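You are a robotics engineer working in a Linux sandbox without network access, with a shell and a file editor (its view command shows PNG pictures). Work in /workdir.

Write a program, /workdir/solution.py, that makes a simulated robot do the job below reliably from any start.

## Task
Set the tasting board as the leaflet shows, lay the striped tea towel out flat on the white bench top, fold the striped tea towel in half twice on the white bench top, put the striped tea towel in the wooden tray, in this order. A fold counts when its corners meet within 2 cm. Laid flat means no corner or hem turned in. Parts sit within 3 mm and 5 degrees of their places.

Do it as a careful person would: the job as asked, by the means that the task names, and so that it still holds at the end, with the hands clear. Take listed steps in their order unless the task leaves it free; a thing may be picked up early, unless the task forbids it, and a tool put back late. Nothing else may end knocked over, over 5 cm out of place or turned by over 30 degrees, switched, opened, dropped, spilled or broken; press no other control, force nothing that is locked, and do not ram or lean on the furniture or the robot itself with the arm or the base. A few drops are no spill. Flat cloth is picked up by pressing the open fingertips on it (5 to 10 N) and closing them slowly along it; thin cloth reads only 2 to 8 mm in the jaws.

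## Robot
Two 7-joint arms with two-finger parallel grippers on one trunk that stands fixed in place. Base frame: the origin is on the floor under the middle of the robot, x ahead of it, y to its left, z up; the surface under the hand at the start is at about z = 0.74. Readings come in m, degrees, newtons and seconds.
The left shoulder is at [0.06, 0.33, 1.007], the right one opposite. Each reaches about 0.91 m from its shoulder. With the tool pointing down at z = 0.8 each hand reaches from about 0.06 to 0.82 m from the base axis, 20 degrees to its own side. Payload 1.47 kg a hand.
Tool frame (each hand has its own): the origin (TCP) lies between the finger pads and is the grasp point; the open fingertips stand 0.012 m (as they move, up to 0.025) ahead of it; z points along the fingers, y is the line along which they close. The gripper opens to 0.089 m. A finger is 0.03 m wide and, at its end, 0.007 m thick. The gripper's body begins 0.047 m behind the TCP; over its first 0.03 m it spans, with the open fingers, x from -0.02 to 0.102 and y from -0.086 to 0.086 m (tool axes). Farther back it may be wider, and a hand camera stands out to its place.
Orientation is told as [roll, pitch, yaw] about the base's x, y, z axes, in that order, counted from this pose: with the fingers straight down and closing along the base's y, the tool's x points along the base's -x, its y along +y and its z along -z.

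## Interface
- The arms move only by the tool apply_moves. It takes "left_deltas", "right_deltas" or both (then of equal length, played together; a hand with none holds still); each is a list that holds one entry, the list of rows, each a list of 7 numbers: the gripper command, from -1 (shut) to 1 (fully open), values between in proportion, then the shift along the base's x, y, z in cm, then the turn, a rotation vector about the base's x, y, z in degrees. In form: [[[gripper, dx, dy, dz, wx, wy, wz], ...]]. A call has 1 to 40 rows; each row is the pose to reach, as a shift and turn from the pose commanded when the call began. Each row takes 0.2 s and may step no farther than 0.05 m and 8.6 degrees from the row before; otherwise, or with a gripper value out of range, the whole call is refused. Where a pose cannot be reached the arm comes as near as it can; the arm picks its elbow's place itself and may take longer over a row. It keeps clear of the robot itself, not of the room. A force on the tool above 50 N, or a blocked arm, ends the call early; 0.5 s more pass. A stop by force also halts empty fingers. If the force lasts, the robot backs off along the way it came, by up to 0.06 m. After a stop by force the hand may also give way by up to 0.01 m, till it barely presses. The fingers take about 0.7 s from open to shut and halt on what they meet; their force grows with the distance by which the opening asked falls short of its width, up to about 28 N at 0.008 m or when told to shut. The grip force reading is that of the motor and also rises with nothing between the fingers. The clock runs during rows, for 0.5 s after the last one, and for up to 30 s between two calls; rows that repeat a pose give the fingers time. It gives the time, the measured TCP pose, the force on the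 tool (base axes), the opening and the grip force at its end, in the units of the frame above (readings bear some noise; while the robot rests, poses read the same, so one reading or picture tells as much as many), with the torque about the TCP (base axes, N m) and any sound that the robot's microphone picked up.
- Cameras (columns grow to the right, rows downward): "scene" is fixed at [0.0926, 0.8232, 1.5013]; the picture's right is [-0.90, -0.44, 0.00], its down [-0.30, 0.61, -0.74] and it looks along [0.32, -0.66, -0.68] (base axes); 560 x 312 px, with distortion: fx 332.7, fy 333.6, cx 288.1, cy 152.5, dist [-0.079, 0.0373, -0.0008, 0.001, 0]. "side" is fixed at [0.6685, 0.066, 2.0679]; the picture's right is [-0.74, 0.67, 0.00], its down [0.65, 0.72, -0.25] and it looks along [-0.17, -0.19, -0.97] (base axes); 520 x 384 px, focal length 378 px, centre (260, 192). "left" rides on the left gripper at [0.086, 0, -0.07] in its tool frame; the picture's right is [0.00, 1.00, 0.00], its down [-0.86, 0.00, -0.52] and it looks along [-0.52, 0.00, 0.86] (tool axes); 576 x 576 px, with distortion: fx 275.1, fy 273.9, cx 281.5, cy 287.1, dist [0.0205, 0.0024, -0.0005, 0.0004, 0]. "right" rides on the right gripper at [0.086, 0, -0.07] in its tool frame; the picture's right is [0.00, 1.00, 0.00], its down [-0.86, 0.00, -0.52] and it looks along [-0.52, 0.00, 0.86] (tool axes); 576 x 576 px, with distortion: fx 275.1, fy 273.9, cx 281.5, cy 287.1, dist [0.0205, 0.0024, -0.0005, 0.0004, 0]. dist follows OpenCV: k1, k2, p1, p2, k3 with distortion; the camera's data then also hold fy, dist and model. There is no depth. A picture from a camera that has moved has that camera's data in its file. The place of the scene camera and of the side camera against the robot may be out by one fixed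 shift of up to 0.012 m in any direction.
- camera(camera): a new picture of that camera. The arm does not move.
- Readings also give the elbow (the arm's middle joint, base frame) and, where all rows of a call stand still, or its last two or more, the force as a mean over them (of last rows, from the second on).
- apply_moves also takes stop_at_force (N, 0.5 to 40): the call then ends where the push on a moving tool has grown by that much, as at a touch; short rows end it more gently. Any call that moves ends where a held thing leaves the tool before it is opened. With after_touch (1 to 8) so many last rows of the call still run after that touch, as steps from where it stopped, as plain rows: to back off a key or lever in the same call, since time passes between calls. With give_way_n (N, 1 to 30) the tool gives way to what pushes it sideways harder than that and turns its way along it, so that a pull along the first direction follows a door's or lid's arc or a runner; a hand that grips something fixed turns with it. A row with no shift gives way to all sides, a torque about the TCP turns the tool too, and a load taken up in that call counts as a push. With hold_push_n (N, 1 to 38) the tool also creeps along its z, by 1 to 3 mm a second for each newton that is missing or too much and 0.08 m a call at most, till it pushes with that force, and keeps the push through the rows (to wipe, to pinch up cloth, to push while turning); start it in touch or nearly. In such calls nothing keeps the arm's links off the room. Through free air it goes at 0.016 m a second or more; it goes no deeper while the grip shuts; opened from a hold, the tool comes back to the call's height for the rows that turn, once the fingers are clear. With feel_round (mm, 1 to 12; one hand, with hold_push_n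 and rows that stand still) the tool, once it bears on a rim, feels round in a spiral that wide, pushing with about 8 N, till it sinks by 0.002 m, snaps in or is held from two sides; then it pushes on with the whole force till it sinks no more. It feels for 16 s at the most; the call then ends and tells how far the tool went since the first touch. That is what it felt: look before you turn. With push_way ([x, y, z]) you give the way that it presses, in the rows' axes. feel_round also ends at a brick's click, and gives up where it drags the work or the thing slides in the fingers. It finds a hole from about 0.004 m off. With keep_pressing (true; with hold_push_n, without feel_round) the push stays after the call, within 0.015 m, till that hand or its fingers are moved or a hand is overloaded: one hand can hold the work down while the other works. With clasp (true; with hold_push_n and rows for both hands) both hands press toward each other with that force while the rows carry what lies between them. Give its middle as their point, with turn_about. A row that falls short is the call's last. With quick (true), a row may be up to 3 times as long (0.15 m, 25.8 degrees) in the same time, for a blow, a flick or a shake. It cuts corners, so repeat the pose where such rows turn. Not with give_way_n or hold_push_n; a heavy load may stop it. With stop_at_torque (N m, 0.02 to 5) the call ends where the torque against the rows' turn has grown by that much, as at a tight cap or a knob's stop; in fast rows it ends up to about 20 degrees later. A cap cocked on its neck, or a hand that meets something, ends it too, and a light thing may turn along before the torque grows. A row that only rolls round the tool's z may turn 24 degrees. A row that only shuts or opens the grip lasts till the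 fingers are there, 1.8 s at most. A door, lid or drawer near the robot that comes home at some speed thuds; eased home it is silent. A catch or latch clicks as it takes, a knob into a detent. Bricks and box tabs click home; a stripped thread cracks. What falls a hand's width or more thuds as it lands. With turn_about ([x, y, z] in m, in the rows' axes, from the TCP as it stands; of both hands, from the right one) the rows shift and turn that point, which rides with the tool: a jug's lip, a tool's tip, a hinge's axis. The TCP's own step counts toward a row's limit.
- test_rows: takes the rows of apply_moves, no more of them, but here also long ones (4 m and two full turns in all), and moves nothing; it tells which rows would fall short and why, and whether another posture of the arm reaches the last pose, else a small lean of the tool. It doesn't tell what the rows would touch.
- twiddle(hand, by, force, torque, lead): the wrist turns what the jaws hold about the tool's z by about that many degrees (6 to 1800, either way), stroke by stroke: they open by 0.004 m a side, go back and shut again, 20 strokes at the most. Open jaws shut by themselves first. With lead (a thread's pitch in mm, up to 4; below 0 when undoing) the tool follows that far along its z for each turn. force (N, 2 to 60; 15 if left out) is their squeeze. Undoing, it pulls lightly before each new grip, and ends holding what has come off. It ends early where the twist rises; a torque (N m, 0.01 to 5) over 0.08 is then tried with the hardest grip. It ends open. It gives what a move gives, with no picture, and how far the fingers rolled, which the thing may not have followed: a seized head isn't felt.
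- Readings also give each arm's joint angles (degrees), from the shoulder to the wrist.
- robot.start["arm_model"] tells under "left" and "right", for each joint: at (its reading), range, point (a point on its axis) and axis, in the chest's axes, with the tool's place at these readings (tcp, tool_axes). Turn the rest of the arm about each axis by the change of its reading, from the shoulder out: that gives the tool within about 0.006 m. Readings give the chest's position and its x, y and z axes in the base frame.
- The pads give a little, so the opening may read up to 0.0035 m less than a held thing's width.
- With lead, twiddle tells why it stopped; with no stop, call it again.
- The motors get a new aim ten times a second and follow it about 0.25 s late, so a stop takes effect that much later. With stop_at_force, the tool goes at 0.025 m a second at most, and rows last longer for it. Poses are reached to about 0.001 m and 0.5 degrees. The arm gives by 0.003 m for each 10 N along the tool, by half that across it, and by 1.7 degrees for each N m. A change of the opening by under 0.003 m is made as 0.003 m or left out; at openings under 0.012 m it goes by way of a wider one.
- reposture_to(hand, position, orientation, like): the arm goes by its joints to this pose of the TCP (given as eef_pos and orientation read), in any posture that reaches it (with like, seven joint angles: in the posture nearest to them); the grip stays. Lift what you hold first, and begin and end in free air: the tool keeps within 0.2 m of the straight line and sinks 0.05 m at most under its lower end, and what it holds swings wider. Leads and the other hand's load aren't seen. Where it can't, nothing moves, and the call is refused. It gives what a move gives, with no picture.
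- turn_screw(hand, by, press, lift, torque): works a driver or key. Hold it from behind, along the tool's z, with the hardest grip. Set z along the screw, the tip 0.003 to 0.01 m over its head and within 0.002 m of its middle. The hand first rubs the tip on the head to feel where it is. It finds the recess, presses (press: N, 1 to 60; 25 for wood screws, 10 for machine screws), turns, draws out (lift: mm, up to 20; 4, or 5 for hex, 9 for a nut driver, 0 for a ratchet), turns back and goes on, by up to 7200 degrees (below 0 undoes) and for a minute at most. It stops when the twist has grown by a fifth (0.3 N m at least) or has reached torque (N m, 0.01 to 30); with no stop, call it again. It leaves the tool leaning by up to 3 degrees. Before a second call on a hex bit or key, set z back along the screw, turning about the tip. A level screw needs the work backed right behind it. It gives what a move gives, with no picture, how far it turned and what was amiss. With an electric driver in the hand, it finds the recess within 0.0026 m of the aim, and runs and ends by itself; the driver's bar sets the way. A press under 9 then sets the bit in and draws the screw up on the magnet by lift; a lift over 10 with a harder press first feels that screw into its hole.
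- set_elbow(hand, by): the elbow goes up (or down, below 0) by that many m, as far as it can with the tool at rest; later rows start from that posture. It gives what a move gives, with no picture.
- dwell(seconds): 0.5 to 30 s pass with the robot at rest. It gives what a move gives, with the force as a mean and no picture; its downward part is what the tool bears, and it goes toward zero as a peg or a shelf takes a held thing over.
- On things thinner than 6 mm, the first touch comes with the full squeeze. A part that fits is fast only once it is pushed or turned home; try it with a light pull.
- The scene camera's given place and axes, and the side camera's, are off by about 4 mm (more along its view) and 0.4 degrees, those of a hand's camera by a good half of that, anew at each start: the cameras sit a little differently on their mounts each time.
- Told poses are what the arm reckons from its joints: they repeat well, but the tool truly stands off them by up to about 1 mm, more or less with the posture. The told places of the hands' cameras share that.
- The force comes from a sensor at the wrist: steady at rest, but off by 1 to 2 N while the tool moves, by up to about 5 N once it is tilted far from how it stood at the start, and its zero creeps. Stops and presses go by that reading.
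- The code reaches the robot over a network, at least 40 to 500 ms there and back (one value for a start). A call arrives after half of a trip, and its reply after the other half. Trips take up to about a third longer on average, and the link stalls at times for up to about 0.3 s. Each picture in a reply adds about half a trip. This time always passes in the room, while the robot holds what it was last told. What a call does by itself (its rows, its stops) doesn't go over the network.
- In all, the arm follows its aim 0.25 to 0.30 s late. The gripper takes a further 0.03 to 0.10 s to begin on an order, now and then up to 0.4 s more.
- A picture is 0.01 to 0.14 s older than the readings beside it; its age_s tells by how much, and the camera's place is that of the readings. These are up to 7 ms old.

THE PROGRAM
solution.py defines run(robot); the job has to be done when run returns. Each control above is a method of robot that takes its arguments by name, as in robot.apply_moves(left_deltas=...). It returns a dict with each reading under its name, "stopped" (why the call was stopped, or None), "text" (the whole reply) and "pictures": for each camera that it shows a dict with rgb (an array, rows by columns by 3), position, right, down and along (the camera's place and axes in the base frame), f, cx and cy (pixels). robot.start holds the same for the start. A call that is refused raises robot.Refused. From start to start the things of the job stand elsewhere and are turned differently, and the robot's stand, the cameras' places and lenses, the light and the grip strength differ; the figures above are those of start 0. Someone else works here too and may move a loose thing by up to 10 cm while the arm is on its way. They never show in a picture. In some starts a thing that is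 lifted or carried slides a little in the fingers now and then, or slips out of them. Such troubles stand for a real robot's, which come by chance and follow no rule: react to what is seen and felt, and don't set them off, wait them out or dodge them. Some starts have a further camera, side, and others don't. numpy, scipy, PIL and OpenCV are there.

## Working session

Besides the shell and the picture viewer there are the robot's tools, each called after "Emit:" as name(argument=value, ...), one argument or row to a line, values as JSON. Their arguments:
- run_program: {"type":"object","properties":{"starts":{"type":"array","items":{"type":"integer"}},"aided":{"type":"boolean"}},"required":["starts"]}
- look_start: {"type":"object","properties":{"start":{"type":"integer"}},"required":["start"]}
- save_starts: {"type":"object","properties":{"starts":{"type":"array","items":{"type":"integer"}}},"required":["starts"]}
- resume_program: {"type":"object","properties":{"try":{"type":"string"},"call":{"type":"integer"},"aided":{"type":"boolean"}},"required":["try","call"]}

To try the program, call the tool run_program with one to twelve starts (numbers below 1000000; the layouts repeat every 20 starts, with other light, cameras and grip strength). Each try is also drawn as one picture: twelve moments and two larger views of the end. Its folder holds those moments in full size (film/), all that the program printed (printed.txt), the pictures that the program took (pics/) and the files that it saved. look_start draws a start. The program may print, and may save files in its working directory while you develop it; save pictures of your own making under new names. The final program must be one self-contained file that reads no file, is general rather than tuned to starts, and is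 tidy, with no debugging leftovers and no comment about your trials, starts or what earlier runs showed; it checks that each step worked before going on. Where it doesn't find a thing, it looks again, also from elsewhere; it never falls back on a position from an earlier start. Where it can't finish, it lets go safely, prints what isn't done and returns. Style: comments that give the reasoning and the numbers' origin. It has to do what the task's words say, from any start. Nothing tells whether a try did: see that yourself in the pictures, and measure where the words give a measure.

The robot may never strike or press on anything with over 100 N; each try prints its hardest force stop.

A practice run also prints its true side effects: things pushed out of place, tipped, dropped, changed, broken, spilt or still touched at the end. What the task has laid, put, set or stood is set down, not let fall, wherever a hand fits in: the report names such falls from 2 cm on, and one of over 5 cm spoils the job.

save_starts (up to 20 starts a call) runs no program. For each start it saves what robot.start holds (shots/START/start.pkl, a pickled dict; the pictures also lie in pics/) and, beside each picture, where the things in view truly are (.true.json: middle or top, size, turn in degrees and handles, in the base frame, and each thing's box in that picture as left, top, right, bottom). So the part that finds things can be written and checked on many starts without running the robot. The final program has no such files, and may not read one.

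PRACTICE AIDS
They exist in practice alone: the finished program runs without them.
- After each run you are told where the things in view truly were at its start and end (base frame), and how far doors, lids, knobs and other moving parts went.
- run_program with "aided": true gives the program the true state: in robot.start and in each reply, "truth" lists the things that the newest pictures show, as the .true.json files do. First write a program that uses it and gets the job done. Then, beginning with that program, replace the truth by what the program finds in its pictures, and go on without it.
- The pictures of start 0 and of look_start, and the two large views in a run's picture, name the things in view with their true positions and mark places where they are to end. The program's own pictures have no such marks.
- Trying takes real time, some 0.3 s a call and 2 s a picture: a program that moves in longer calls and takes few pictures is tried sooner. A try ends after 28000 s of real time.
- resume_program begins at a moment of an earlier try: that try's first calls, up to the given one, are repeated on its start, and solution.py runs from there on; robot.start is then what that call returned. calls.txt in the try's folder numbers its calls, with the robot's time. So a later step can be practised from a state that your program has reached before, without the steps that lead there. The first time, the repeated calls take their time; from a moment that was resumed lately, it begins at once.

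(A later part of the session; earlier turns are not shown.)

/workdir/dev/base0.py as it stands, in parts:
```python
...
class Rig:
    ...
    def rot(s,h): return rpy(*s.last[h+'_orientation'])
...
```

View /workdir/v/a.jpg

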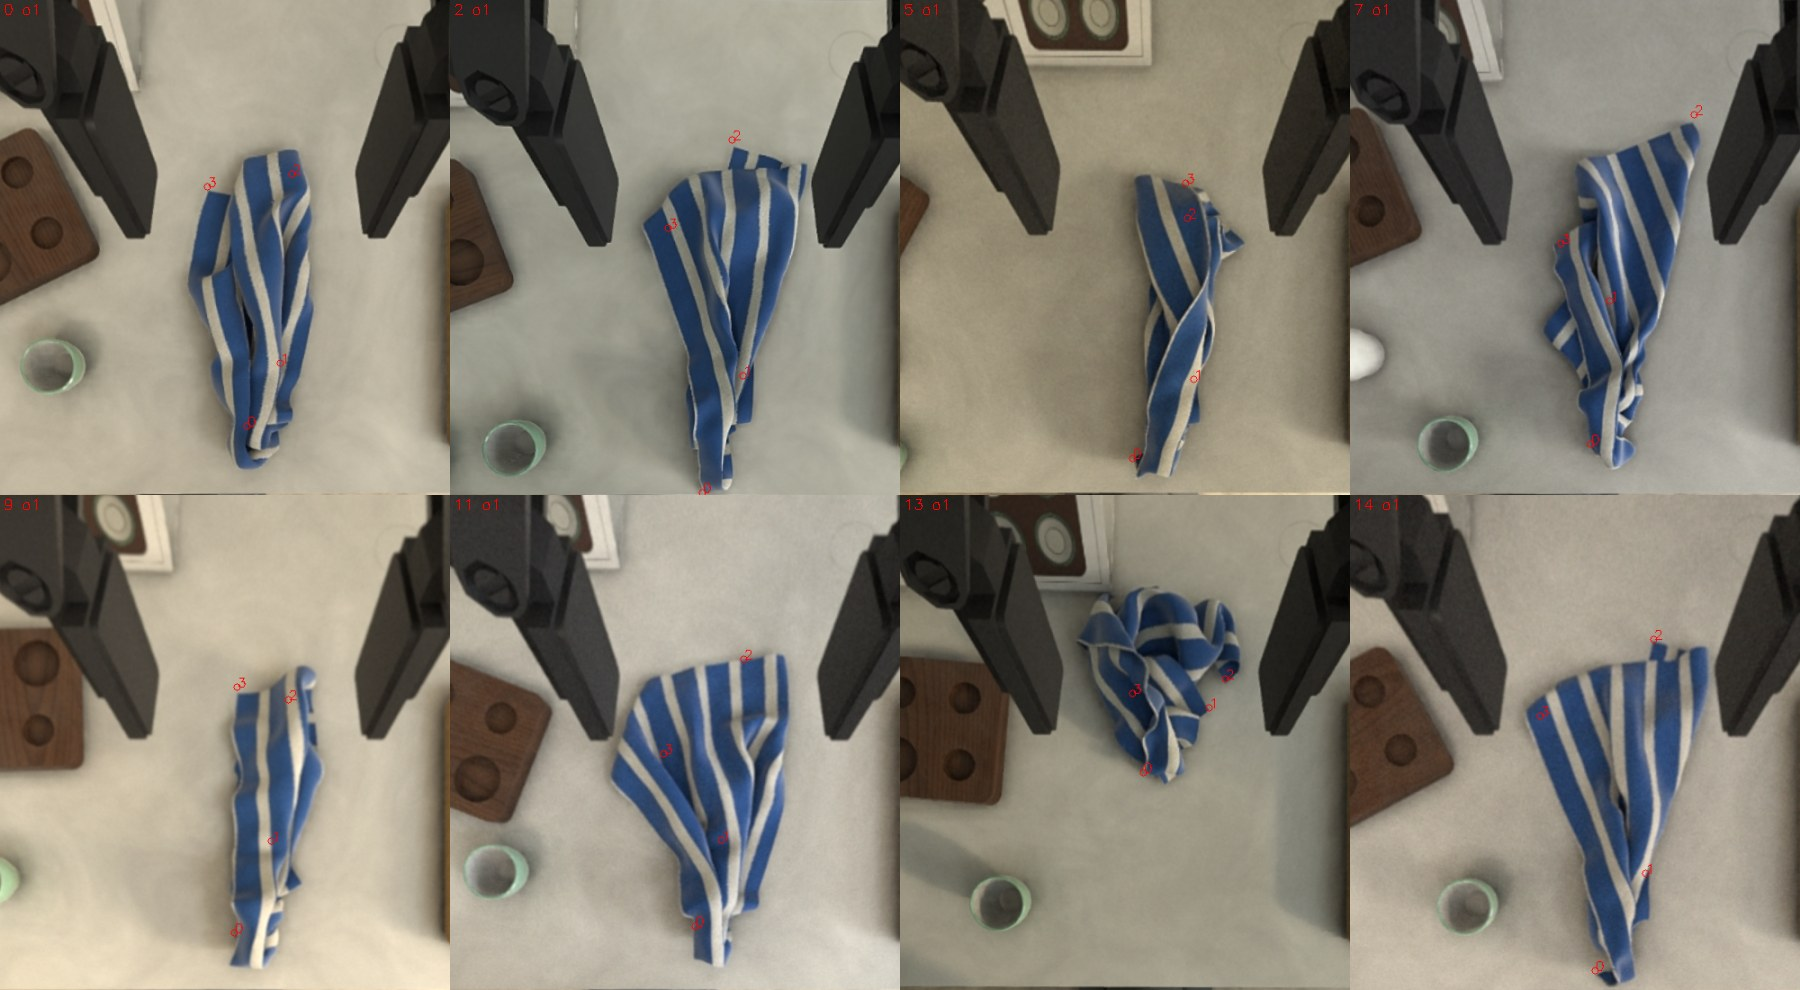

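```bash
cd /workdir; cat > dev/kin.py <<'E'
import pickle,numpy as np
from scipy.spatial.transform import Rotation as Rot
from scipy.optimize import least_squares
M=pickle.load(open('/workdir/shots/0/start.pkl','rb'))['arm_model']
DOWN=np.diag([-1.,1,-1])
def rodr(a,t):
    K=np.array([[0,-a[2],a[1]],[a[2],0,-a[0]],[-a[1],a[0],0]]); return np.eye(3)+np.sin(t)*K+(1-np.cos(t))*K@K
def fk(h,q):
    m=M[h]; R=np.eye(3); t=np.array([0,0,1.007]); P=[];A=[]
    for a,p,q0,qi in zip(m['axis'],m['point'],m['at'],q):
        a=np.array(a)/np.linalg.norm(a); p=np.array(p)
        P.append(R@p+t); A.append(R@a)
        Ri=rodr(a,np.radians(qi-q0)); t=t+R@(p-Ri@p); R=R@Ri
    return R@np.array(m['tcp'])+t, R@np.array(m['tool_axes']).T, np.array(P), np.array(A)
def ik(h,p,rot,q0,it=60):
    Rt=rot.as_matrix()@DOWN; lo,hi=np.array(M[h]['range']).T; q=np.array(q0,float)
    for _ in range(it):
        x,R,P,A=fk(h,q); e=np.r_[p-x,0.3*Rot.from_matrix(Rt@R.T).as_rotvec()]
        if np.linalg.norm(e)<3e-4: return q,0
        J=np.r_[np.cross(A,x-P).T,0.3*A.T]
        for _ in range(2):
            dq=np.degrees(J.T@np.linalg.solve(J@J.T+1e-4*np.eye(6),e))
            bad=((q<=lo+1)&(dq<0))|((q>=hi-1)&(dq>0)); J[:,bad]=0
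            if not bad.any(): break
        dq*=min(1,15/np.abs(dq).max()); q=np.clip(q+dq,lo+1,hi-1)
    return q,np.linalg.norm(e)
def rpy(r=0,p=0,y=0): return Rot.from_euler('xyz',[r,p,y],degrees=True)
if __name__=='__main__':
    print(fk('right',[93.7, -20.3, -67.9, 116.7, -10.0, 87.3, -148.4])[0], fk('left',[-4.0, -13.8, 13.5, 177.0, 6.2, -13.1, -176.5])[0])
    for z,pitch in ((0.765,0),(0.765,20),(0.765,-20),(0.9,0),(1.05,0),(1.05,-30),(1.15,0),(1.15,-30)):
        print('z',z,'pitch',pitch,end=': ')
        ok=[]
        for r in np.arange(0.1,0.95,0.02):
            q,e=ik('left',np.array([0.06+r,0.33,z]),rpy(0,pitch,0)*rpy(0,0,120),[0,0,0,110,0,70,-60])
            if e==0: ok.append(r)
        print(round(min(ok),2),round(max(ok),2))
    for y in (0,90,180,270): print(y,ik('left',np.array([0.5,0.33,0.8]),rpy(0,0,y),[0,0,0,110,0,70,-170+y])[0].round(),ik('right',np.array([0.5,-0.33,0.8]),rpy(0,0,-y),[0,0,0,110,0,70,-170+y])[0].round())
E
python3 dev/kin.py; python3 - <<'E'
import pickle
for s in range(20):
    d=pickle.load(open(f'/workdir/shots/{s}/start.pkl','rb'))
    print(s,d['left_joint angles'],d['right_joint angles'],d['left_orientation'],d['right_orientation'], d['pictures']['right']['f'],d['pictures']['right']['cx'])
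E
```

```text
[ 0.40543197 -0.20010487  0.99904415] [0.40076097 0.2999964  0.82109488]
z 0.765 pitch 0: 0.2 0.72
z 0.765 pitch 20: 0.1 0.62
z 0.765 pitch -20: 0.18 0.8
z 0.9 pitch 0: 0.1 0.7
z 1.05 pitch 0: 0.1 0.64
z 1.05 pitch -30: 0.1 0.8
z 1.15 pitch 0: 0.1 0.58
z 1.15 pitch -30: 0.1 0.74
0 [ -24.   12.   24.  135.   -8.   35. -174.] [ -24.   12.   24.  135.   -8.   35. -174.]
90 [ -0.  11.   0. 135.  -0.  35. -90.] [ -0.  11.   0. 135.  -0.  35. -90.]
180 [ -0.  11.   0. 135.  -0.  35.   0.] [ -0.  11.   0. 135.  -0.  34.   0.]
270 [ -0.  11.   0. 135.  -0.  35.  90.] [ -0.  11.   0. 135.  -0.  35.  90.]
0 [42.0, -14.2, -4.0, 115.8, -1.0, 78.4, -141.6] [74.2, -41.9, -42.2, 125.2, -26.7, 88.6, -139.1] [0.0, 0.0, 0.0] [0.0, 0.0, 0.0] 275.1 281.5
1 [63.5, -15.9, -33.7, 114.7, -8.9, 78.8, -147.5] [75.6, -37.9, -42.8, 122.2, -24.7, 87.8, -139.5] [0.0, 0.0, -0.1] [0.0, 0.0, 0.0] 275.1 281.5
2 [38.1, -18.7, -14.3, 115.9, -4.7, 82.2, -155.0] [83.3, -16.6, -50.4, 117.0, -13.2, 74.2, -142.2] [0.0, -0.1, -0.1] [0.0, 0.1, 0.0] 275.1 281.5
3 [38.8, -14.9, -14.5, 126.7, -4.0, 67.8, -153.7] [82.9, -28.9, -49.1, 120.4, -21.8, 80.1, -138.5] [0.0, 0.0, 0.0] [0.0, -0.1, -0.1] 275.1 281.5
4 [34.6, -9.3, 5.1, 106.8, 0.7, 82.4, -140.4] [73.1, -44.0, -41.7, 127.2, -27.9, 88.8, -139.1] [0.0, -0.1, 0.0] [-0.3, -0.2, 0.2] 275.1 281.5
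5 [74.6, -35.4, -54.8, 127.2, -29.1, 76.8, -147.3] [86.6, -20.2, -51.3, 112.4, -16.0, 80.8, -140.3] [0.0, 0.0, 0.0] [0.0, -0.1, -0.1] 275.1 281.5
6 [39.4, -16.1, -14.5, 121.1, -4.1, 74.6, -153.6] [74.9, -9.6, -61.1, 115.7, -9.0, 69.3, -162.6] [0.0, 0.0, -0.1] [0.0, 0.0, 0.0] 275.1 281.5
7 [61.6, -10.1, -32.3, 121.5, -5.6, 66.8, -148.0] [76.5, -25.0, -43.4, 115.2, -17.3, 84.0, -142.4] [-0.3, -0.1, 0.1] [-0.4, 0.0, 0.2] 275.1 281.5
8 [-27.4, 21.8, 45.6, 93.6, -15.9, 71.4, -158.7] [60.5, -21.2, -21.4, 116.4, -7.6, 83.5, -138.7] [-0.4, 0.0, 0.1] [0.0, 0.0, -0.1] 275.1 281.5
9 [36.5, -23.4, -15.2, 119.0, -6.0, 83.7, -156.8] [80.9, -29.5, -49.9, 126.5, -23.0, 74.8, -138.7] [0.0, 0.0, 0.0] [0.0, 0.0, 0.0] 275.1 281.5
10 [84.0, -23.4, -53.0, 125.5, -19.6, 70.1, -139.7] [76.8, -30.6, -46.2, 125.3, -22.1, 77.8, -140.2] [-0.1, -0.1, -0.1] [0.1, -0.1, 0.0] 275.1 281.5
11 [1.7, 7.0, 26.5, 105.6, -3.4, 68.1, -150.7] [76.9, -28.6, -44.5, 119.3, -19.7, 82.4, -141.0] [0.0, 0.0, 0.0] [0.1, 0.0, -0.1] 275.1 281.5
12 [73.9, -23.4, -42.1, 115.9, -15.5, 82.2, -143.6] [78.6, -26.8, -48.6, 126.9, -20.7, 72.6, -140.4] [0.0, 0.0, 0.0] [0.0, 0.0, 0.0] 275.1 281.5
13 [-33.8, -16.0, -16.6, 118.7, -4.8, 76.8, 131.1] [25.7, -3.6, 5.3, 110.7, 0.3, 72.8, -149.0] [0.0, 0.1, -0.3] [0.0, 0.0, -0.1] 275.1 281.5
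14 [40.0, -13.2, -13.4, 114.4, -3.1, 78.4, -152.5] [84.1, -25.1, -48.8, 113.9, -18.8, 83.5, -139.7] [0.0, 0.0, 0.0] [0.0, -0.1, 0.0] 275.1 281.5
15 [97.3, -28.0, -86.9, 111.0, -29.4, 72.8, -159.9] [43.9, -14.3, -5.6, 114.4, -1.3, 79.7, -141.2] [0.0, -0.1, 0.0] [0.2, -0.1, -0.1] 275.1 281.5
16 [38.6, -19.2, -15.6, 124.8, -5.2, 73.8, -154.8] [77.7, -36.7, -45.6, 125.2, -25.6, 83.0, -138.4] [-0.1, 0.0, -0.1] [0.0, -0.1, 0.1] 275.1 281.5
17 [92.7, -27.5, -69.5, 121.7, -27.3, 70.7, -144.9] [85.4, -22.6, -50.2, 113.5, -17.4, 81.7, -140.0] [0.0, -0.1, 0.0] [0.0, -0.1, -0.1] 275.1 281.5
18 [95.2, -62.0, -55.0, 119.2, -47.8, 102.3, -131.9] [82.5, -22.6, -48.9, 116.9, -17.2, 78.9, -140.7] [0.0, 0.0, 0.1] [0.0, 0.0, 0.0] 275.1 281.5
19 [40.1, -13.5, -13.8, 116.6, -3.3, 76.6, -152.6] [92.4, -43.0, -63.5, 126.9, -38.5, 78.6, -134.4] [0.0, 0.0, 0.0] [0.0, -0.1, -0.1] 275.1 281.5
```

```bash
cd /workdir; mkdir -p src; cat > src/10_motion.py <<'E'
import numpy as np
import cv2
from scipy.optimize import least_squares
from scipy.spatial.transform import Rotation

HANDS = ("left", "right")
SHOULDER = {"left": np.array([0.06, 0.33]), "right": np.array([0.06, -0.33])}
TOOL_DOWN = np.diag([-1.0, 1.0, -1.0])   # tool axes (columns) at orientation 0, 0, 0
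FULL_GAP = 0.089


class Failed(Exception):
    """A step that could not be done, even after its retries."""


def unit(v):
    v = np.asarray(v, float)
    return v / max(np.linalg.norm(v), 1e-9)


def heading(v):
    return np.degrees(np.arctan2(v[1], v[0]))


def direction(degrees):
    return np.array([np.cos(np.radians(degrees)), np.sin(np.radians(degrees))])


def left_of(v):
    return np.array([-v[1], v[0]])


def wrap(degrees):
    return (degrees + 180.0) % 360.0 - 180.0


def dist(a, b):
    return float(np.linalg.norm(np.asarray(a, float) - b))


class Pose:
    """A hand's place, yaw, lean and opening.

    The yaw is not wrapped, so that it also says which way round the wrist turns. The lean is
    a level vector: the way in which the fingertips swing out of the vertical, in degrees.
    """

    def __init__(self, xy, z, yaw, lean=(0.0, 0.0), gap=FULL_GAP):
        self.xy = np.array(xy[:2], float)
        self.z, self.yaw, self.gap = float(z), float(yaw), float(gap)
        self.lean = np.array(lean, float)

    def but(self, **changes):
        fields = dict(xy=self.xy, z=self.z, yaw=self.yaw, lean=self.lean, gap=self.gap)
        return Pose(**{**fields, **changes})

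    def toward(self, other, t):
        return Pose(*(a + t * (b - a) for a, b in zip(self._fields(), other._fields())))

    def _fields(self):
        return self.xy, self.z, self.yaw, self.lean, self.gap

    @property
    def pos(self):
        return np.array([*self.xy, self.z])

    @property
    def rot(self):
        tilt = Rotation.from_rotvec([self.lean[1], -self.lean[0], 0.0], degrees=True)
        return tilt * Rotation.from_euler("z", self.yaw, degrees=True)

    @property
    def axes(self):
        return self.rot.as_matrix() @ TOOL_DOWN


def mid_yaw(hand, xy):
    """The yaw at which the last joint is mid-range: the camera side faces away from the shoulder."""
    return 180.0 + heading(np.asarray(xy[:2]) - SHOULDER[hand])


def wind(hand, xy, yaw):
    """The same yaw, wound so that the last joint has it within its range."""
    return mid_yaw(hand, xy) + wrap(yaw - mid_yaw(hand, xy))


class Arms:
    """Absolute moves on top of the robot's relative rows."""

    def __init__(self, robot):
        self.robot = robot
        self.reply = robot.start
        self.pose = {h: self.measured(h) for h in HANDS}

    def measured(self, hand):
        pos = self.reply[hand + "_eef_pos"]
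        rot = Rotation.from_euler("xyz", self.reply[hand + "_orientation"], degrees=True)
        fingers = rot.apply([0.0, 0.0, -1.0])
        lean = unit(fingers[:2]) * np.degrees(np.arccos(np.clip(-fingers[2], -1, 1)))
        yaw = (Pose(pos, 0, 0, lean).rot.inv() * rot).as_euler("xyz", degrees=True)[2]
        # The last joint's reading tells the winding; the two arms count it in mirrored senses.
        joint = self.reply[hand + "_joint angles"][6] * (1 if hand == "left" else -1)
        near = mid_yaw(hand, pos) + joint
        return Pose(pos, pos[2], near + wrap(yaw - near), lean, self.gap(hand))

    def gap(self, hand):
        return self.reply[hand + "_finger_gap"]

    def force(self, hand):
        return np.array(self.reply.get(hand + "_mean force") or self.reply[hand + "_force"])

    def _rows(self, paths):
        args = {}
        for hand, path in paths.items():
            start, rows, last = self.pose[hand], [], np.zeros(3)
            for pose in path:
                turn = (pose.rot * start.rot.inv()).as_rotvec(degrees=True)
                other = turn - 360.0 * unit(turn)   # the same turn, told the long way round
                last = turn if dist(turn, last) <= dist(other, last) else other
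                grip = np.clip(2 * pose.gap / FULL_GAP - 1, -1, 1)
                rows.append([float(v) for v in (grip, *(100 * (pose.pos - start.pos)), *last)])
            args[hand + "_deltas"] = [rows]
        return args

    def play(self, paths, **options):
        """Plays one pose a row for each hand. True if every hand got to its last pose."""
        count = len(next(iter(paths.values())))
        for first in range(0, count, 40):
            part = {h: p[first:first + 40] for h, p in paths.items()}
            self.reply = self.robot.apply_moves(**self._rows(part), **options)
            arrived = self.reply["stopped"] is None
            for hand, path in part.items():
                want, got = path[-1], self.measured(hand)
                # The hand trails its aim by up to 3 mm as a call ends; more means that the
                # robot has dropped the aim, and its rows then count from where the hand is.
                off = (dist(want.pos, got.pos) > 0.005
                       or (want.rot * got.rot.inv()).magnitude() > np.radians(3))
                if off or self.reply["stopped"] or "hold_push_n" in options:
                    want = got.but(gap=want.gap)
                self.pose[hand] = want
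                arrived = arrived and not off
            if not arrived:
                return False
        return True

    def trace(self, ways, step=0.04, turn=8.0, rest=0):
        """Rows through each hand's waypoints, the hands in step, easing in and out."""
        ways = {h: [self.pose[h]] + (w if isinstance(w, list) else [w]) for h, w in ways.items()}
        legs = len(next(iter(ways.values()))) - 1
        cost = [max(max(dist(w[i].pos, w[i + 1].pos) / step,
                        (abs(w[i].yaw - w[i + 1].yaw) + dist(w[i].lean, w[i + 1].lean)) / turn,
                        1e-3) for w in ways.values()) for i in range(legs)]
        marks = np.concatenate([[0.0], np.cumsum(cost)])
        count = int(np.ceil(marks[-1])) + (1 if marks[-1] > 0.5 else 0)
        speed = np.ones(count)
        speed[[0, -1]] = 0.5
        stations = np.interp(np.cumsum(speed) / speed.sum() * marks[-1], marks, range(legs + 1))
        paths = {}
        for hand, w in ways.items():
            legs_at = np.minimum(stations.astype(int), legs - 1)
            path = [w[i].toward(w[i + 1], s - i).but(gap=w[i + 1].gap)
                    for i, s in zip(legs_at, stations)]
            paths[hand] = path + [path[-1]] * rest
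        return paths

    def move(self, ways, step=0.04, turn=8.0, rest=0, **options):
        return self.play(self.trace(ways, step, turn, rest), **options)

    def can(self, ways):
        """Whether the arms would follow these waypoints; nothing moves."""
        paths = self.trace(ways, step=0.08, turn=20.0)
        reply = self.robot.test_rows(**self._rows({h: p[:40] for h, p in paths.items()}))
        return "fall short" not in reply["text"]

    def picture(self, camera):
        self.reply = {**self.reply, **self.robot.camera(camera=camera)}
        return self.reply["pictures"][camera]
E
cat > dev/dbg.py <<'E'

# ---------------- development only ----------------
import time as _time, pickle as _pickle
_T0=_time.time(); _LOG=[]; _N=[0]
def log(*a):
    with open('log.txt','a') as f: f.write(' '.join(np.array2string(x,precision=4,suppress_small=True) if isinstance(x,np.ndarray) else (f'{x:.4g}' if isinstance(x,float) else str(x)) for x in a)+'\n')
def truth(r,name): return [t for t in (r.get('truth') or []) if t['name']==name]
class Spy:
    def __init__(s,robot):
        s.r=robot; s.start=robot.start; s.Refused=robot.Refused; s.n=0; s.truth=robot.start.get('truth')
    def __getattr__(s,name):
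        f=getattr(s.r,name)
        def g(**kw):
            r=f(**kw); s.n+=1
            if r.get('truth'): s.truth=r['truth']
            if name=='camera':
                c=kw['camera']; p=r['pictures'][c]
                _pickle.dump({'pic':{k:v for k,v in p.items() if k!='rgb'},'truth':r.get('truth'),'r':{k:v for k,v in r.items() if k not in('pictures','truth','text')}},open(f'c{s.n:03d}_{c}.pkl','wb'))
                log(f'  #{s.n} camera {c}')
            elif name=='test_rows':
                if 'fall short' in r['text']: log(f'  #{s.n} test',r['text'][:260])
            else:
                hs=[h for h in HANDS if h+'_deltas' in kw] or ([kw['hand']] if 'hand' in kw else [])
                extra=[l for l in r['text'].split('\n') if not l.startswith(('clock','left_','right_','chest','left joints','right joints'))]
                o={k:v for k,v in kw.items() if 'deltas' not in k}
                t=truth(r,'striped tea towel')
                log(f"  #{s.n} {r['clock']:.1f}s/{_time.time()-_T0:.0f} {name[:5]}",o or '',*[f"{h[0]} n{len(kw.get(h+'_deltas',[[]])[0])} {r[h+'_eef_pos']} {r[h+'_orientation']} F{r.get(h+'_mean force') or r[h+'_force']} g{r[h+'_finger_gap']}/{r[h+'_gripper_force']} J{[int(j) for j in r[h+'_joint angles']]}" for h in hs],*[e[:230] for e in extra], ('\n        T '+str(t[0]['own_corners'])+' '+str(t[0]['lies_open'])+' '+str(t[0]['top_z'])) if t and globals().get('LOGT') else '')
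            return r
        return g
E
cat > dev/x_common.py <<'E'
LOGT=True
def project(pic, P):
    P=np.asarray(P,float)
    d=P-pic['position']
    z=d@pic['along']; zz=np.where(z>1e-3,z,np.nan)
    x=(d@pic['right'])/zz; y=(d@pic['down'])/zz
    k=pic.get('dist')
    if k is not None:
        r2=x*x+y*y; s=1+k[0]*r2+k[1]*r2*r2+k[4]*r2**3
        x,y=x*s+2*k[2]*x*y+k[3]*(r2+2*x*x), y*s+k[2]*(r2+2*y*y)+2*k[3]*x*y
    return np.stack([pic['cx']+pic['f']*x, pic['cy']+pic.get('fy',pic['f'])*y],-1)
def ortho(pic,x0,x1,y0,y1,z=0.742,res=0.001):
    X,Y=np.meshgrid(np.arange(x1,x0,-res),np.arange(y1,y0,-res),indexing='ij')
    uv=np.nan_to_num(project(pic,np.stack([X,Y,np.full_like(X,z)],-1)),nan=-9).astype(np.float32)
    return cv2.remap(pic['rgb'],uv[...,0],uv[...,1],cv2.INTER_LINEAR),X,Y
def blue(im):
    f=im.astype(np.float32)+8
    return (f[...,2]/f[...,0]>1.3)&(f[...,2]>55)
class X:
    def __init__(s,robot):
        s.A=Arms(Spy(robot)); s.k=0
        s.bx,s.by=truth(robot.start,'white bench top')[0]['top'][:2]
        s.x0=max(s.bx-0.34,0.24)
    def corners(s): return np.array(truth({'truth':s.A.robot.truth},'striped tea towel')[0]['own_corners'])
    def look(s,z=0.744):
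        A=s.A; bx,by=s.bx,s.by
        A.move({h:A.pose[h].but(z=max(A.pose[h].z,0.88)) for h in HANDS})
        xy=[s.x0+0.16,by-0.04]
        A.move({'right':Pose(xy,1.07,wind('right',xy,0)),'left':Pose([0.36,0.25],1.0,250)},rest=1)
        p=A.picture('right'); o,X_,Y_=ortho(p,s.x0-0.03,s.x0+0.45,by-0.26,by+0.22,z); m=blue(o)
        n,lab,st,_=cv2.connectedComponentsWithStats(cv2.dilate(m.astype(np.uint8),np.ones((17,17)))); m&=lab==1+np.argmax(st[1:,4])
        o=o[...,::-1].copy()
        for k,c in enumerate(s.corners()):
            q=(int((by+0.22-c[1])*1000),int((s.x0+0.45-c[0])*1000)); cv2.circle(o,q,4,(0,0,255),1); cv2.putText(o,str(k),q,0,0.5,(0,0,255))
        cv2.imwrite(f'o{s.k}.png',o); s.k+=1
        return np.c_[X_[m],Y_[m]]
    def pinch(s,G,push=6):
        A=s.A
        A.move({h:p.but(z=0.86) for h,p in G.items()})
        A.move({h:p.but(z=0.775) for h,p in G.items()})
        A.move({h:p.but(z=0.765) for h,p in G.items()},step=0.01)
        A.play({h:[A.pose[h]]*3+[A.pose[h].but(gap=g) for g in np.linspace(p.gap,0,8)[1:]]+[A.pose[h].but(gap=0)]*2 for h,p in G.items()},hold_push_n=push)
    def drag1(s,pts):
        A=s.A; by=s.by
        e=pts[pts[:,0]<np.percentile(pts[:,0],0.5)+0.05].mean(0)
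        p=Pose(e,0.86,wind('right',e,0),gap=0.07)
        A.move({'right':p}); A.move({'right':p.but(z=0.77)}); A.move({'right':p.but(z=0.77,gap=0)},rest=3)
        p=p.but(gap=0)
        A.move({'right':[p.but(z=0.9),p.but(xy=[s.x0+0.02,by-0.04],z=1.13)]},rest=2)
        A.move({'right':[p.but(xy=[s.x0+0.04,by-0.04],z=1.07),p.but(xy=[s.x0+0.37,by-0.05],z=0.80),p.but(xy=[s.x0+0.39,by-0.05],z=0.785)]},step=0.03)
        A.move({'right':A.pose['right'].but(gap=0.06)},rest=2)
    def two(s,PL,PR,gap=0.04,span=None):
        A=s.A; by=s.by; u=unit(PL-PR); d=dist(PL,PR)
        ln=max(0,min(25,(0.16-d)*250))
        G={'left':Pose(PL,0,wind('left',PL,heading(u)+180),-u*ln,gap),'right':Pose(PR,0,wind('right',PR,heading(u)),u*ln,gap)}
        s.pinch(G)
        A.move({h:A.pose[h].but(z=0.83) for h in HANDS},step=0.025)
        c=np.array([s.x0+0.03,by-0.04]); ey=np.array([0,1.]); d=max(d,0.16)
        def P(x,z,d,gap=0,lean=0): return {'left':Pose([x,c[1]+d/2],z,270,(lean,0),gap=gap),'right':Pose([x,c[1]-d/2],z,90,(lean,0),gap=gap)}
        A.move(P(c[0],1.09,d),step=0.03,rest=3)
        f0={h:A.force(h) for h in HANDS}
        A.move(P(c[0],1.09,0.36),stop_at_force=3.0)
        d=dist(A.pose['left'].xy,A.pose['right'].xy); log('span',d)
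        A.move(P(c[0],1.09,d-0.008),rest=3); d-=0.008
        A.picture('scene')
        W=[P(c[0],1.05,d),P(c[0]+0.29,0.80,d,lean=10),P(c[0]+0.33,0.775,d,lean=10)]
        A.move({h:[w[h] for w in W] for h in HANDS},step=0.025)
        A.move({h:A.pose[h].but(gap=0.04) for h in HANDS},rest=2)
E
cat > dev/x1.py <<'E'
def run(robot):
    x=X(robot); A=x.A
    pts=x.look(0.755); x.drag1(pts)
    pts=x.look(0.75)
    lo=np.percentile(pts[:,0],0.5)
    PL=pts[np.argmax(pts@unit([-1,1.2]))]; PR=pts[np.argmax(pts@unit([-1,-1.2]))]
    x.two(PL+[0.015,-0.012],PR+[0.015,0.012],gap=0.05)
    for it in range(2):
        pts=x.look()
        C=x.corners()[:,:2]; i=np.argsort(C[:,0])[:2]; i=i[np.argsort(-C[i,1])]; u=unit(C[i[0]]-C[i[1]]); n=-left_of(u)
        x.two(C[i[0]]+0.018*(n-u),C[i[1]]+0.018*(n+u))
    x.look()
E
cat src/10_motion.py dev/dbg.py dev/x_common.py dev/x1.py > solution.py
```

```text
(no output)
```

Emit:
run_program(
  starts=[2,5,9,14],
  aided=true,
)

```text
start 2: the program ran to its end; ended at 178 s after 55 calls; force stops 5, the hardest at 63 N; side effects: none; picture: runs/005_start2/film.png
truly, at the start (base frame, m): tasting board middle [0.524, 0.218, 0.749], turned 111.0 degrees; brewing cup middle [0.6, 0.39, 0.768], turned -112.0 degrees; china lid middle [0.47, 0.443, 0.754], turned 97.0 degrees; tasting bowl middle [0.287, 0.215, 0.759], turned -52.0 degrees; tasting bowl middle [0.314, 0.353, 0.759], turned -100.0 degrees; tasting bowl middle [0.309, 0.104, 0.759], turned 147.0 degrees; striped tea towel middle [0.501, -0.055, 0.759], its own corners [[0.401, -0.017, 0.741], [0.473, -0.082, 0.741], [0.61, -0.013, 0.741], [0.494, 0.02, 0.741]], 24% lying open; white bench top top [0.596, -0.06, 0.74], turned -90.0 degrees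; towel tray top [0.436, -0.42, 0.745], turned -90.0 degrees; wooden tray middle [0.436, -0.42, 0.752], turned -90.0 degrees; leaflet middle [0.781, 0.266, 0.873], turned -91.0 degrees
truly, at the end (base frame, m): tasting board middle [0.524, 0.218, 0.749], turned 111.0 degrees; brewing cup middle [0.6, 0.39, 0.768], turned -112.0 degrees; china lid middle [0.47, 0.443, 0.754], turned 97.0 degrees; tasting bowl middle [0.287, 0.215, 0.759], turned -52.0 degrees; tasting bowl middle [0.314, 0.353, 0.759], turned -100.0 degrees; tasting bowl middle [0.309, 0.104, 0.759], turned 147.0 degrees; striped tea towel middle [0.522, -0.122, 0.744], its own corners [[0.649, 0.059, 0.754], [0.373, 0.052, 0.75], [0.409, -0.273, 0.741], [0.649, -0.234, 0.756]], 77% lying open; white bench top top [0.596, -0.06, 0.74], turned -90.0 degrees; towel tray top [0.436, -0.42, 0.745], turned -90.0 degrees; leaflet middle [0.781, 0.266, 0.873], turned -91.0 degrees

start 5: the program ran to its end; ended at 161 s after 55 calls; force stops 3, the hardest at 59 N; side effects: none; picture: runs/005_start5/film.png
truly, at the start (base frame, m): tasting board middle [0.651, 0.256, 0.749], turned 151.0 degrees; brewing cup middle [0.492, 0.22, 0.768], turned 170.0 degrees; china lid middle [0.42, 0.317, 0.754], turned 108.0 degrees; tasting bowl middle [0.391, 0.201, 0.759], turned 76.0 degrees; tasting bowl middle [0.686, 0.418, 0.759], turned -22.0 degrees; tasting bowl middle [0.509, 0.432, 0.759], turned 153.0 degrees; striped tea towel middle [0.548, -0.063, 0.76], its own corners [[0.46, -0.046, 0.741], [0.513, -0.093, 0.741], [0.665, 0.002, 0.741], [0.54, -0.085, 0.795]], 20% lying open; white bench top top [0.696, -0.06, 0.74], turned -90.0 degrees; towel tray top [0.536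, -0.42, 0.745], turned -90.0 degrees; wooden tray middle [0.536, -0.42, 0.752], turned -90.0 degrees
truly, at the end (base frame, m): tasting board middle [0.651, 0.256, 0.749], turned 151.0 degrees; brewing cup middle [0.492, 0.22, 0.768], turned 170.0 degrees; china lid middle [0.42, 0.317, 0.754], turned 108.0 degrees; tasting bowl middle [0.391, 0.201, 0.759], turned 76.0 degrees; tasting bowl middle [0.686, 0.418, 0.759], turned -22.0 degrees; tasting bowl middle [0.509, 0.432, 0.759], turned 153.0 degrees; striped tea towel middle [0.586, 0.03, 0.751], its own corners [[0.61, 0.065, 0.741], [0.472, -0.006, 0.764], [0.533, 0.019, 0.741], [0.554, 0.049, 0.752]], 22% lying open; white bench top top [0.696, -0.06, 0.74], turned -90.0 degrees; towel tray top [0.536, -0.42, 0.745], turned -90.0 degrees

start 9: the program ran to its end; ended at 116 s after 55 calls; force stops 5, the hardest at 68 N; side effects: none; picture: runs/005_start9/film.png
truly, at the start (base frame, m): tasting board middle [0.669, 0.124, 0.749], turned -179.0 degrees; brewing cup middle [0.614, 0.273, 0.768], turned 154.0 degrees; china lid middle [0.581, 0.426, 0.754], turned 150.0 degrees; tasting bowl middle [0.5, 0.229, 0.759], turned -66.0 degrees; tasting bowl middle [0.512, 0.322, 0.759], turned 120.0 degrees; tasting bowl middle [0.473, 0.136, 0.759], turned -37.0 degrees; striped tea towel middle [0.608, -0.115, 0.758], its own corners [[0.53, -0.09, 0.741], [0.586, -0.147, 0.741], [0.713, -0.08, 0.741], [0.606, -0.015, 0.741]], 22% lying open; white bench top top [0.696, -0.11, 0.74], turned -90.0 degrees; towel tray top [0.536, -0.47, 0.745], turned -90.0 degrees; wooden tray middle [0.536, -0.47, 0.752], turned -90.0 degrees
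truly, at the end (base frame, m): tasting board middle [0.669, 0.124, 0.749], turned -179.0 degrees; brewing cup middle [0.614, 0.273, 0.768], turned 154.0 degrees; china lid middle [0.581, 0.426, 0.754], turned 150.0 degrees; tasting bowl middle [0.5, 0.229, 0.759], turned -66.0 degrees; tasting bowl middle [0.512, 0.322, 0.759], turned 120.0 degrees; tasting bowl middle [0.473, 0.136, 0.759], turned -37.0 degrees; striped tea towel middle [0.717, -0.188, 0.757], its own corners [[0.765, -0.134, 0.741], [0.739, -0.209, 0.763], [0.517, -0.199, 0.741], [0.636, -0.115, 0.741]], 25% lying open; white bench top top [0.696, -0.11, 0.74], turned -90.0 degrees; towel tray top [0.536, -0.47, 0.745], turned -90.0 degrees; wooden tray middle [0.536, -0.47, 0.752], turned -90.0 degrees

start 14: the program ran to its end; ended at 175 s after 54 calls; force stops 0; side effects: none; picture: runs/005_start14/film.png
truly, at the start (base frame, m): tasting board middle [0.574, 0.12, 0.749], turned -62.0 degrees; brewing cup middle [0.542, 0.282, 0.768], turned 51.0 degrees; china lid middle [0.384, 0.382, 0.754], turned -15.0 degrees; tasting bowl middle [0.373, 0.283, 0.759], turned 93.0 degrees; tasting bowl middle [0.666, 0.305, 0.759], turned 22.0 degrees; tasting bowl middle [0.397, -0.005, 0.759], turned -37.0 degrees; striped tea towel middle [0.534, -0.127, 0.759], its own corners [[0.448, -0.13, 0.741], [0.516, -0.167, 0.741], [0.669, -0.044, 0.741], [0.539, -0.015, 0.742]], 23% lying open; white bench top top [0.646, -0.11, 0.74], turned -90.0 degrees; towel tray top [0.486, -0.47, 0.745], turned -90.0 degrees; wooden tray middle [0.486, -0.47, 0.752], turned -90.0 degrees
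truly, at the end (base frame, m): tasting board middle [0.574, 0.12, 0.749], turned -62.0 degrees; brewing cup middle [0.542, 0.282, 0.768], turned 51.0 degrees; china lid middle [0.384, 0.382, 0.754], turned -15.0 degrees; tasting bowl middle [0.373, 0.283, 0.759], turned 93.0 degrees; tasting bowl middle [0.666, 0.305, 0.759], turned 22.0 degrees; tasting bowl middle [0.397, -0.005, 0.759], turned -37.0 degrees; striped tea towel middle [0.535, -0.142, 0.747], its own corners [[0.44, -0.013, 0.741], [0.477, -0.138, 0.741], [0.639, -0.258, 0.78], [0.638, -0.043, 0.742]], 60% lying open; white bench top top [0.646, -0.11, 0.74], turned -90.0 degrees; towel tray top [0.486, -0.47, 0.745], turned -90.0 degrees
```

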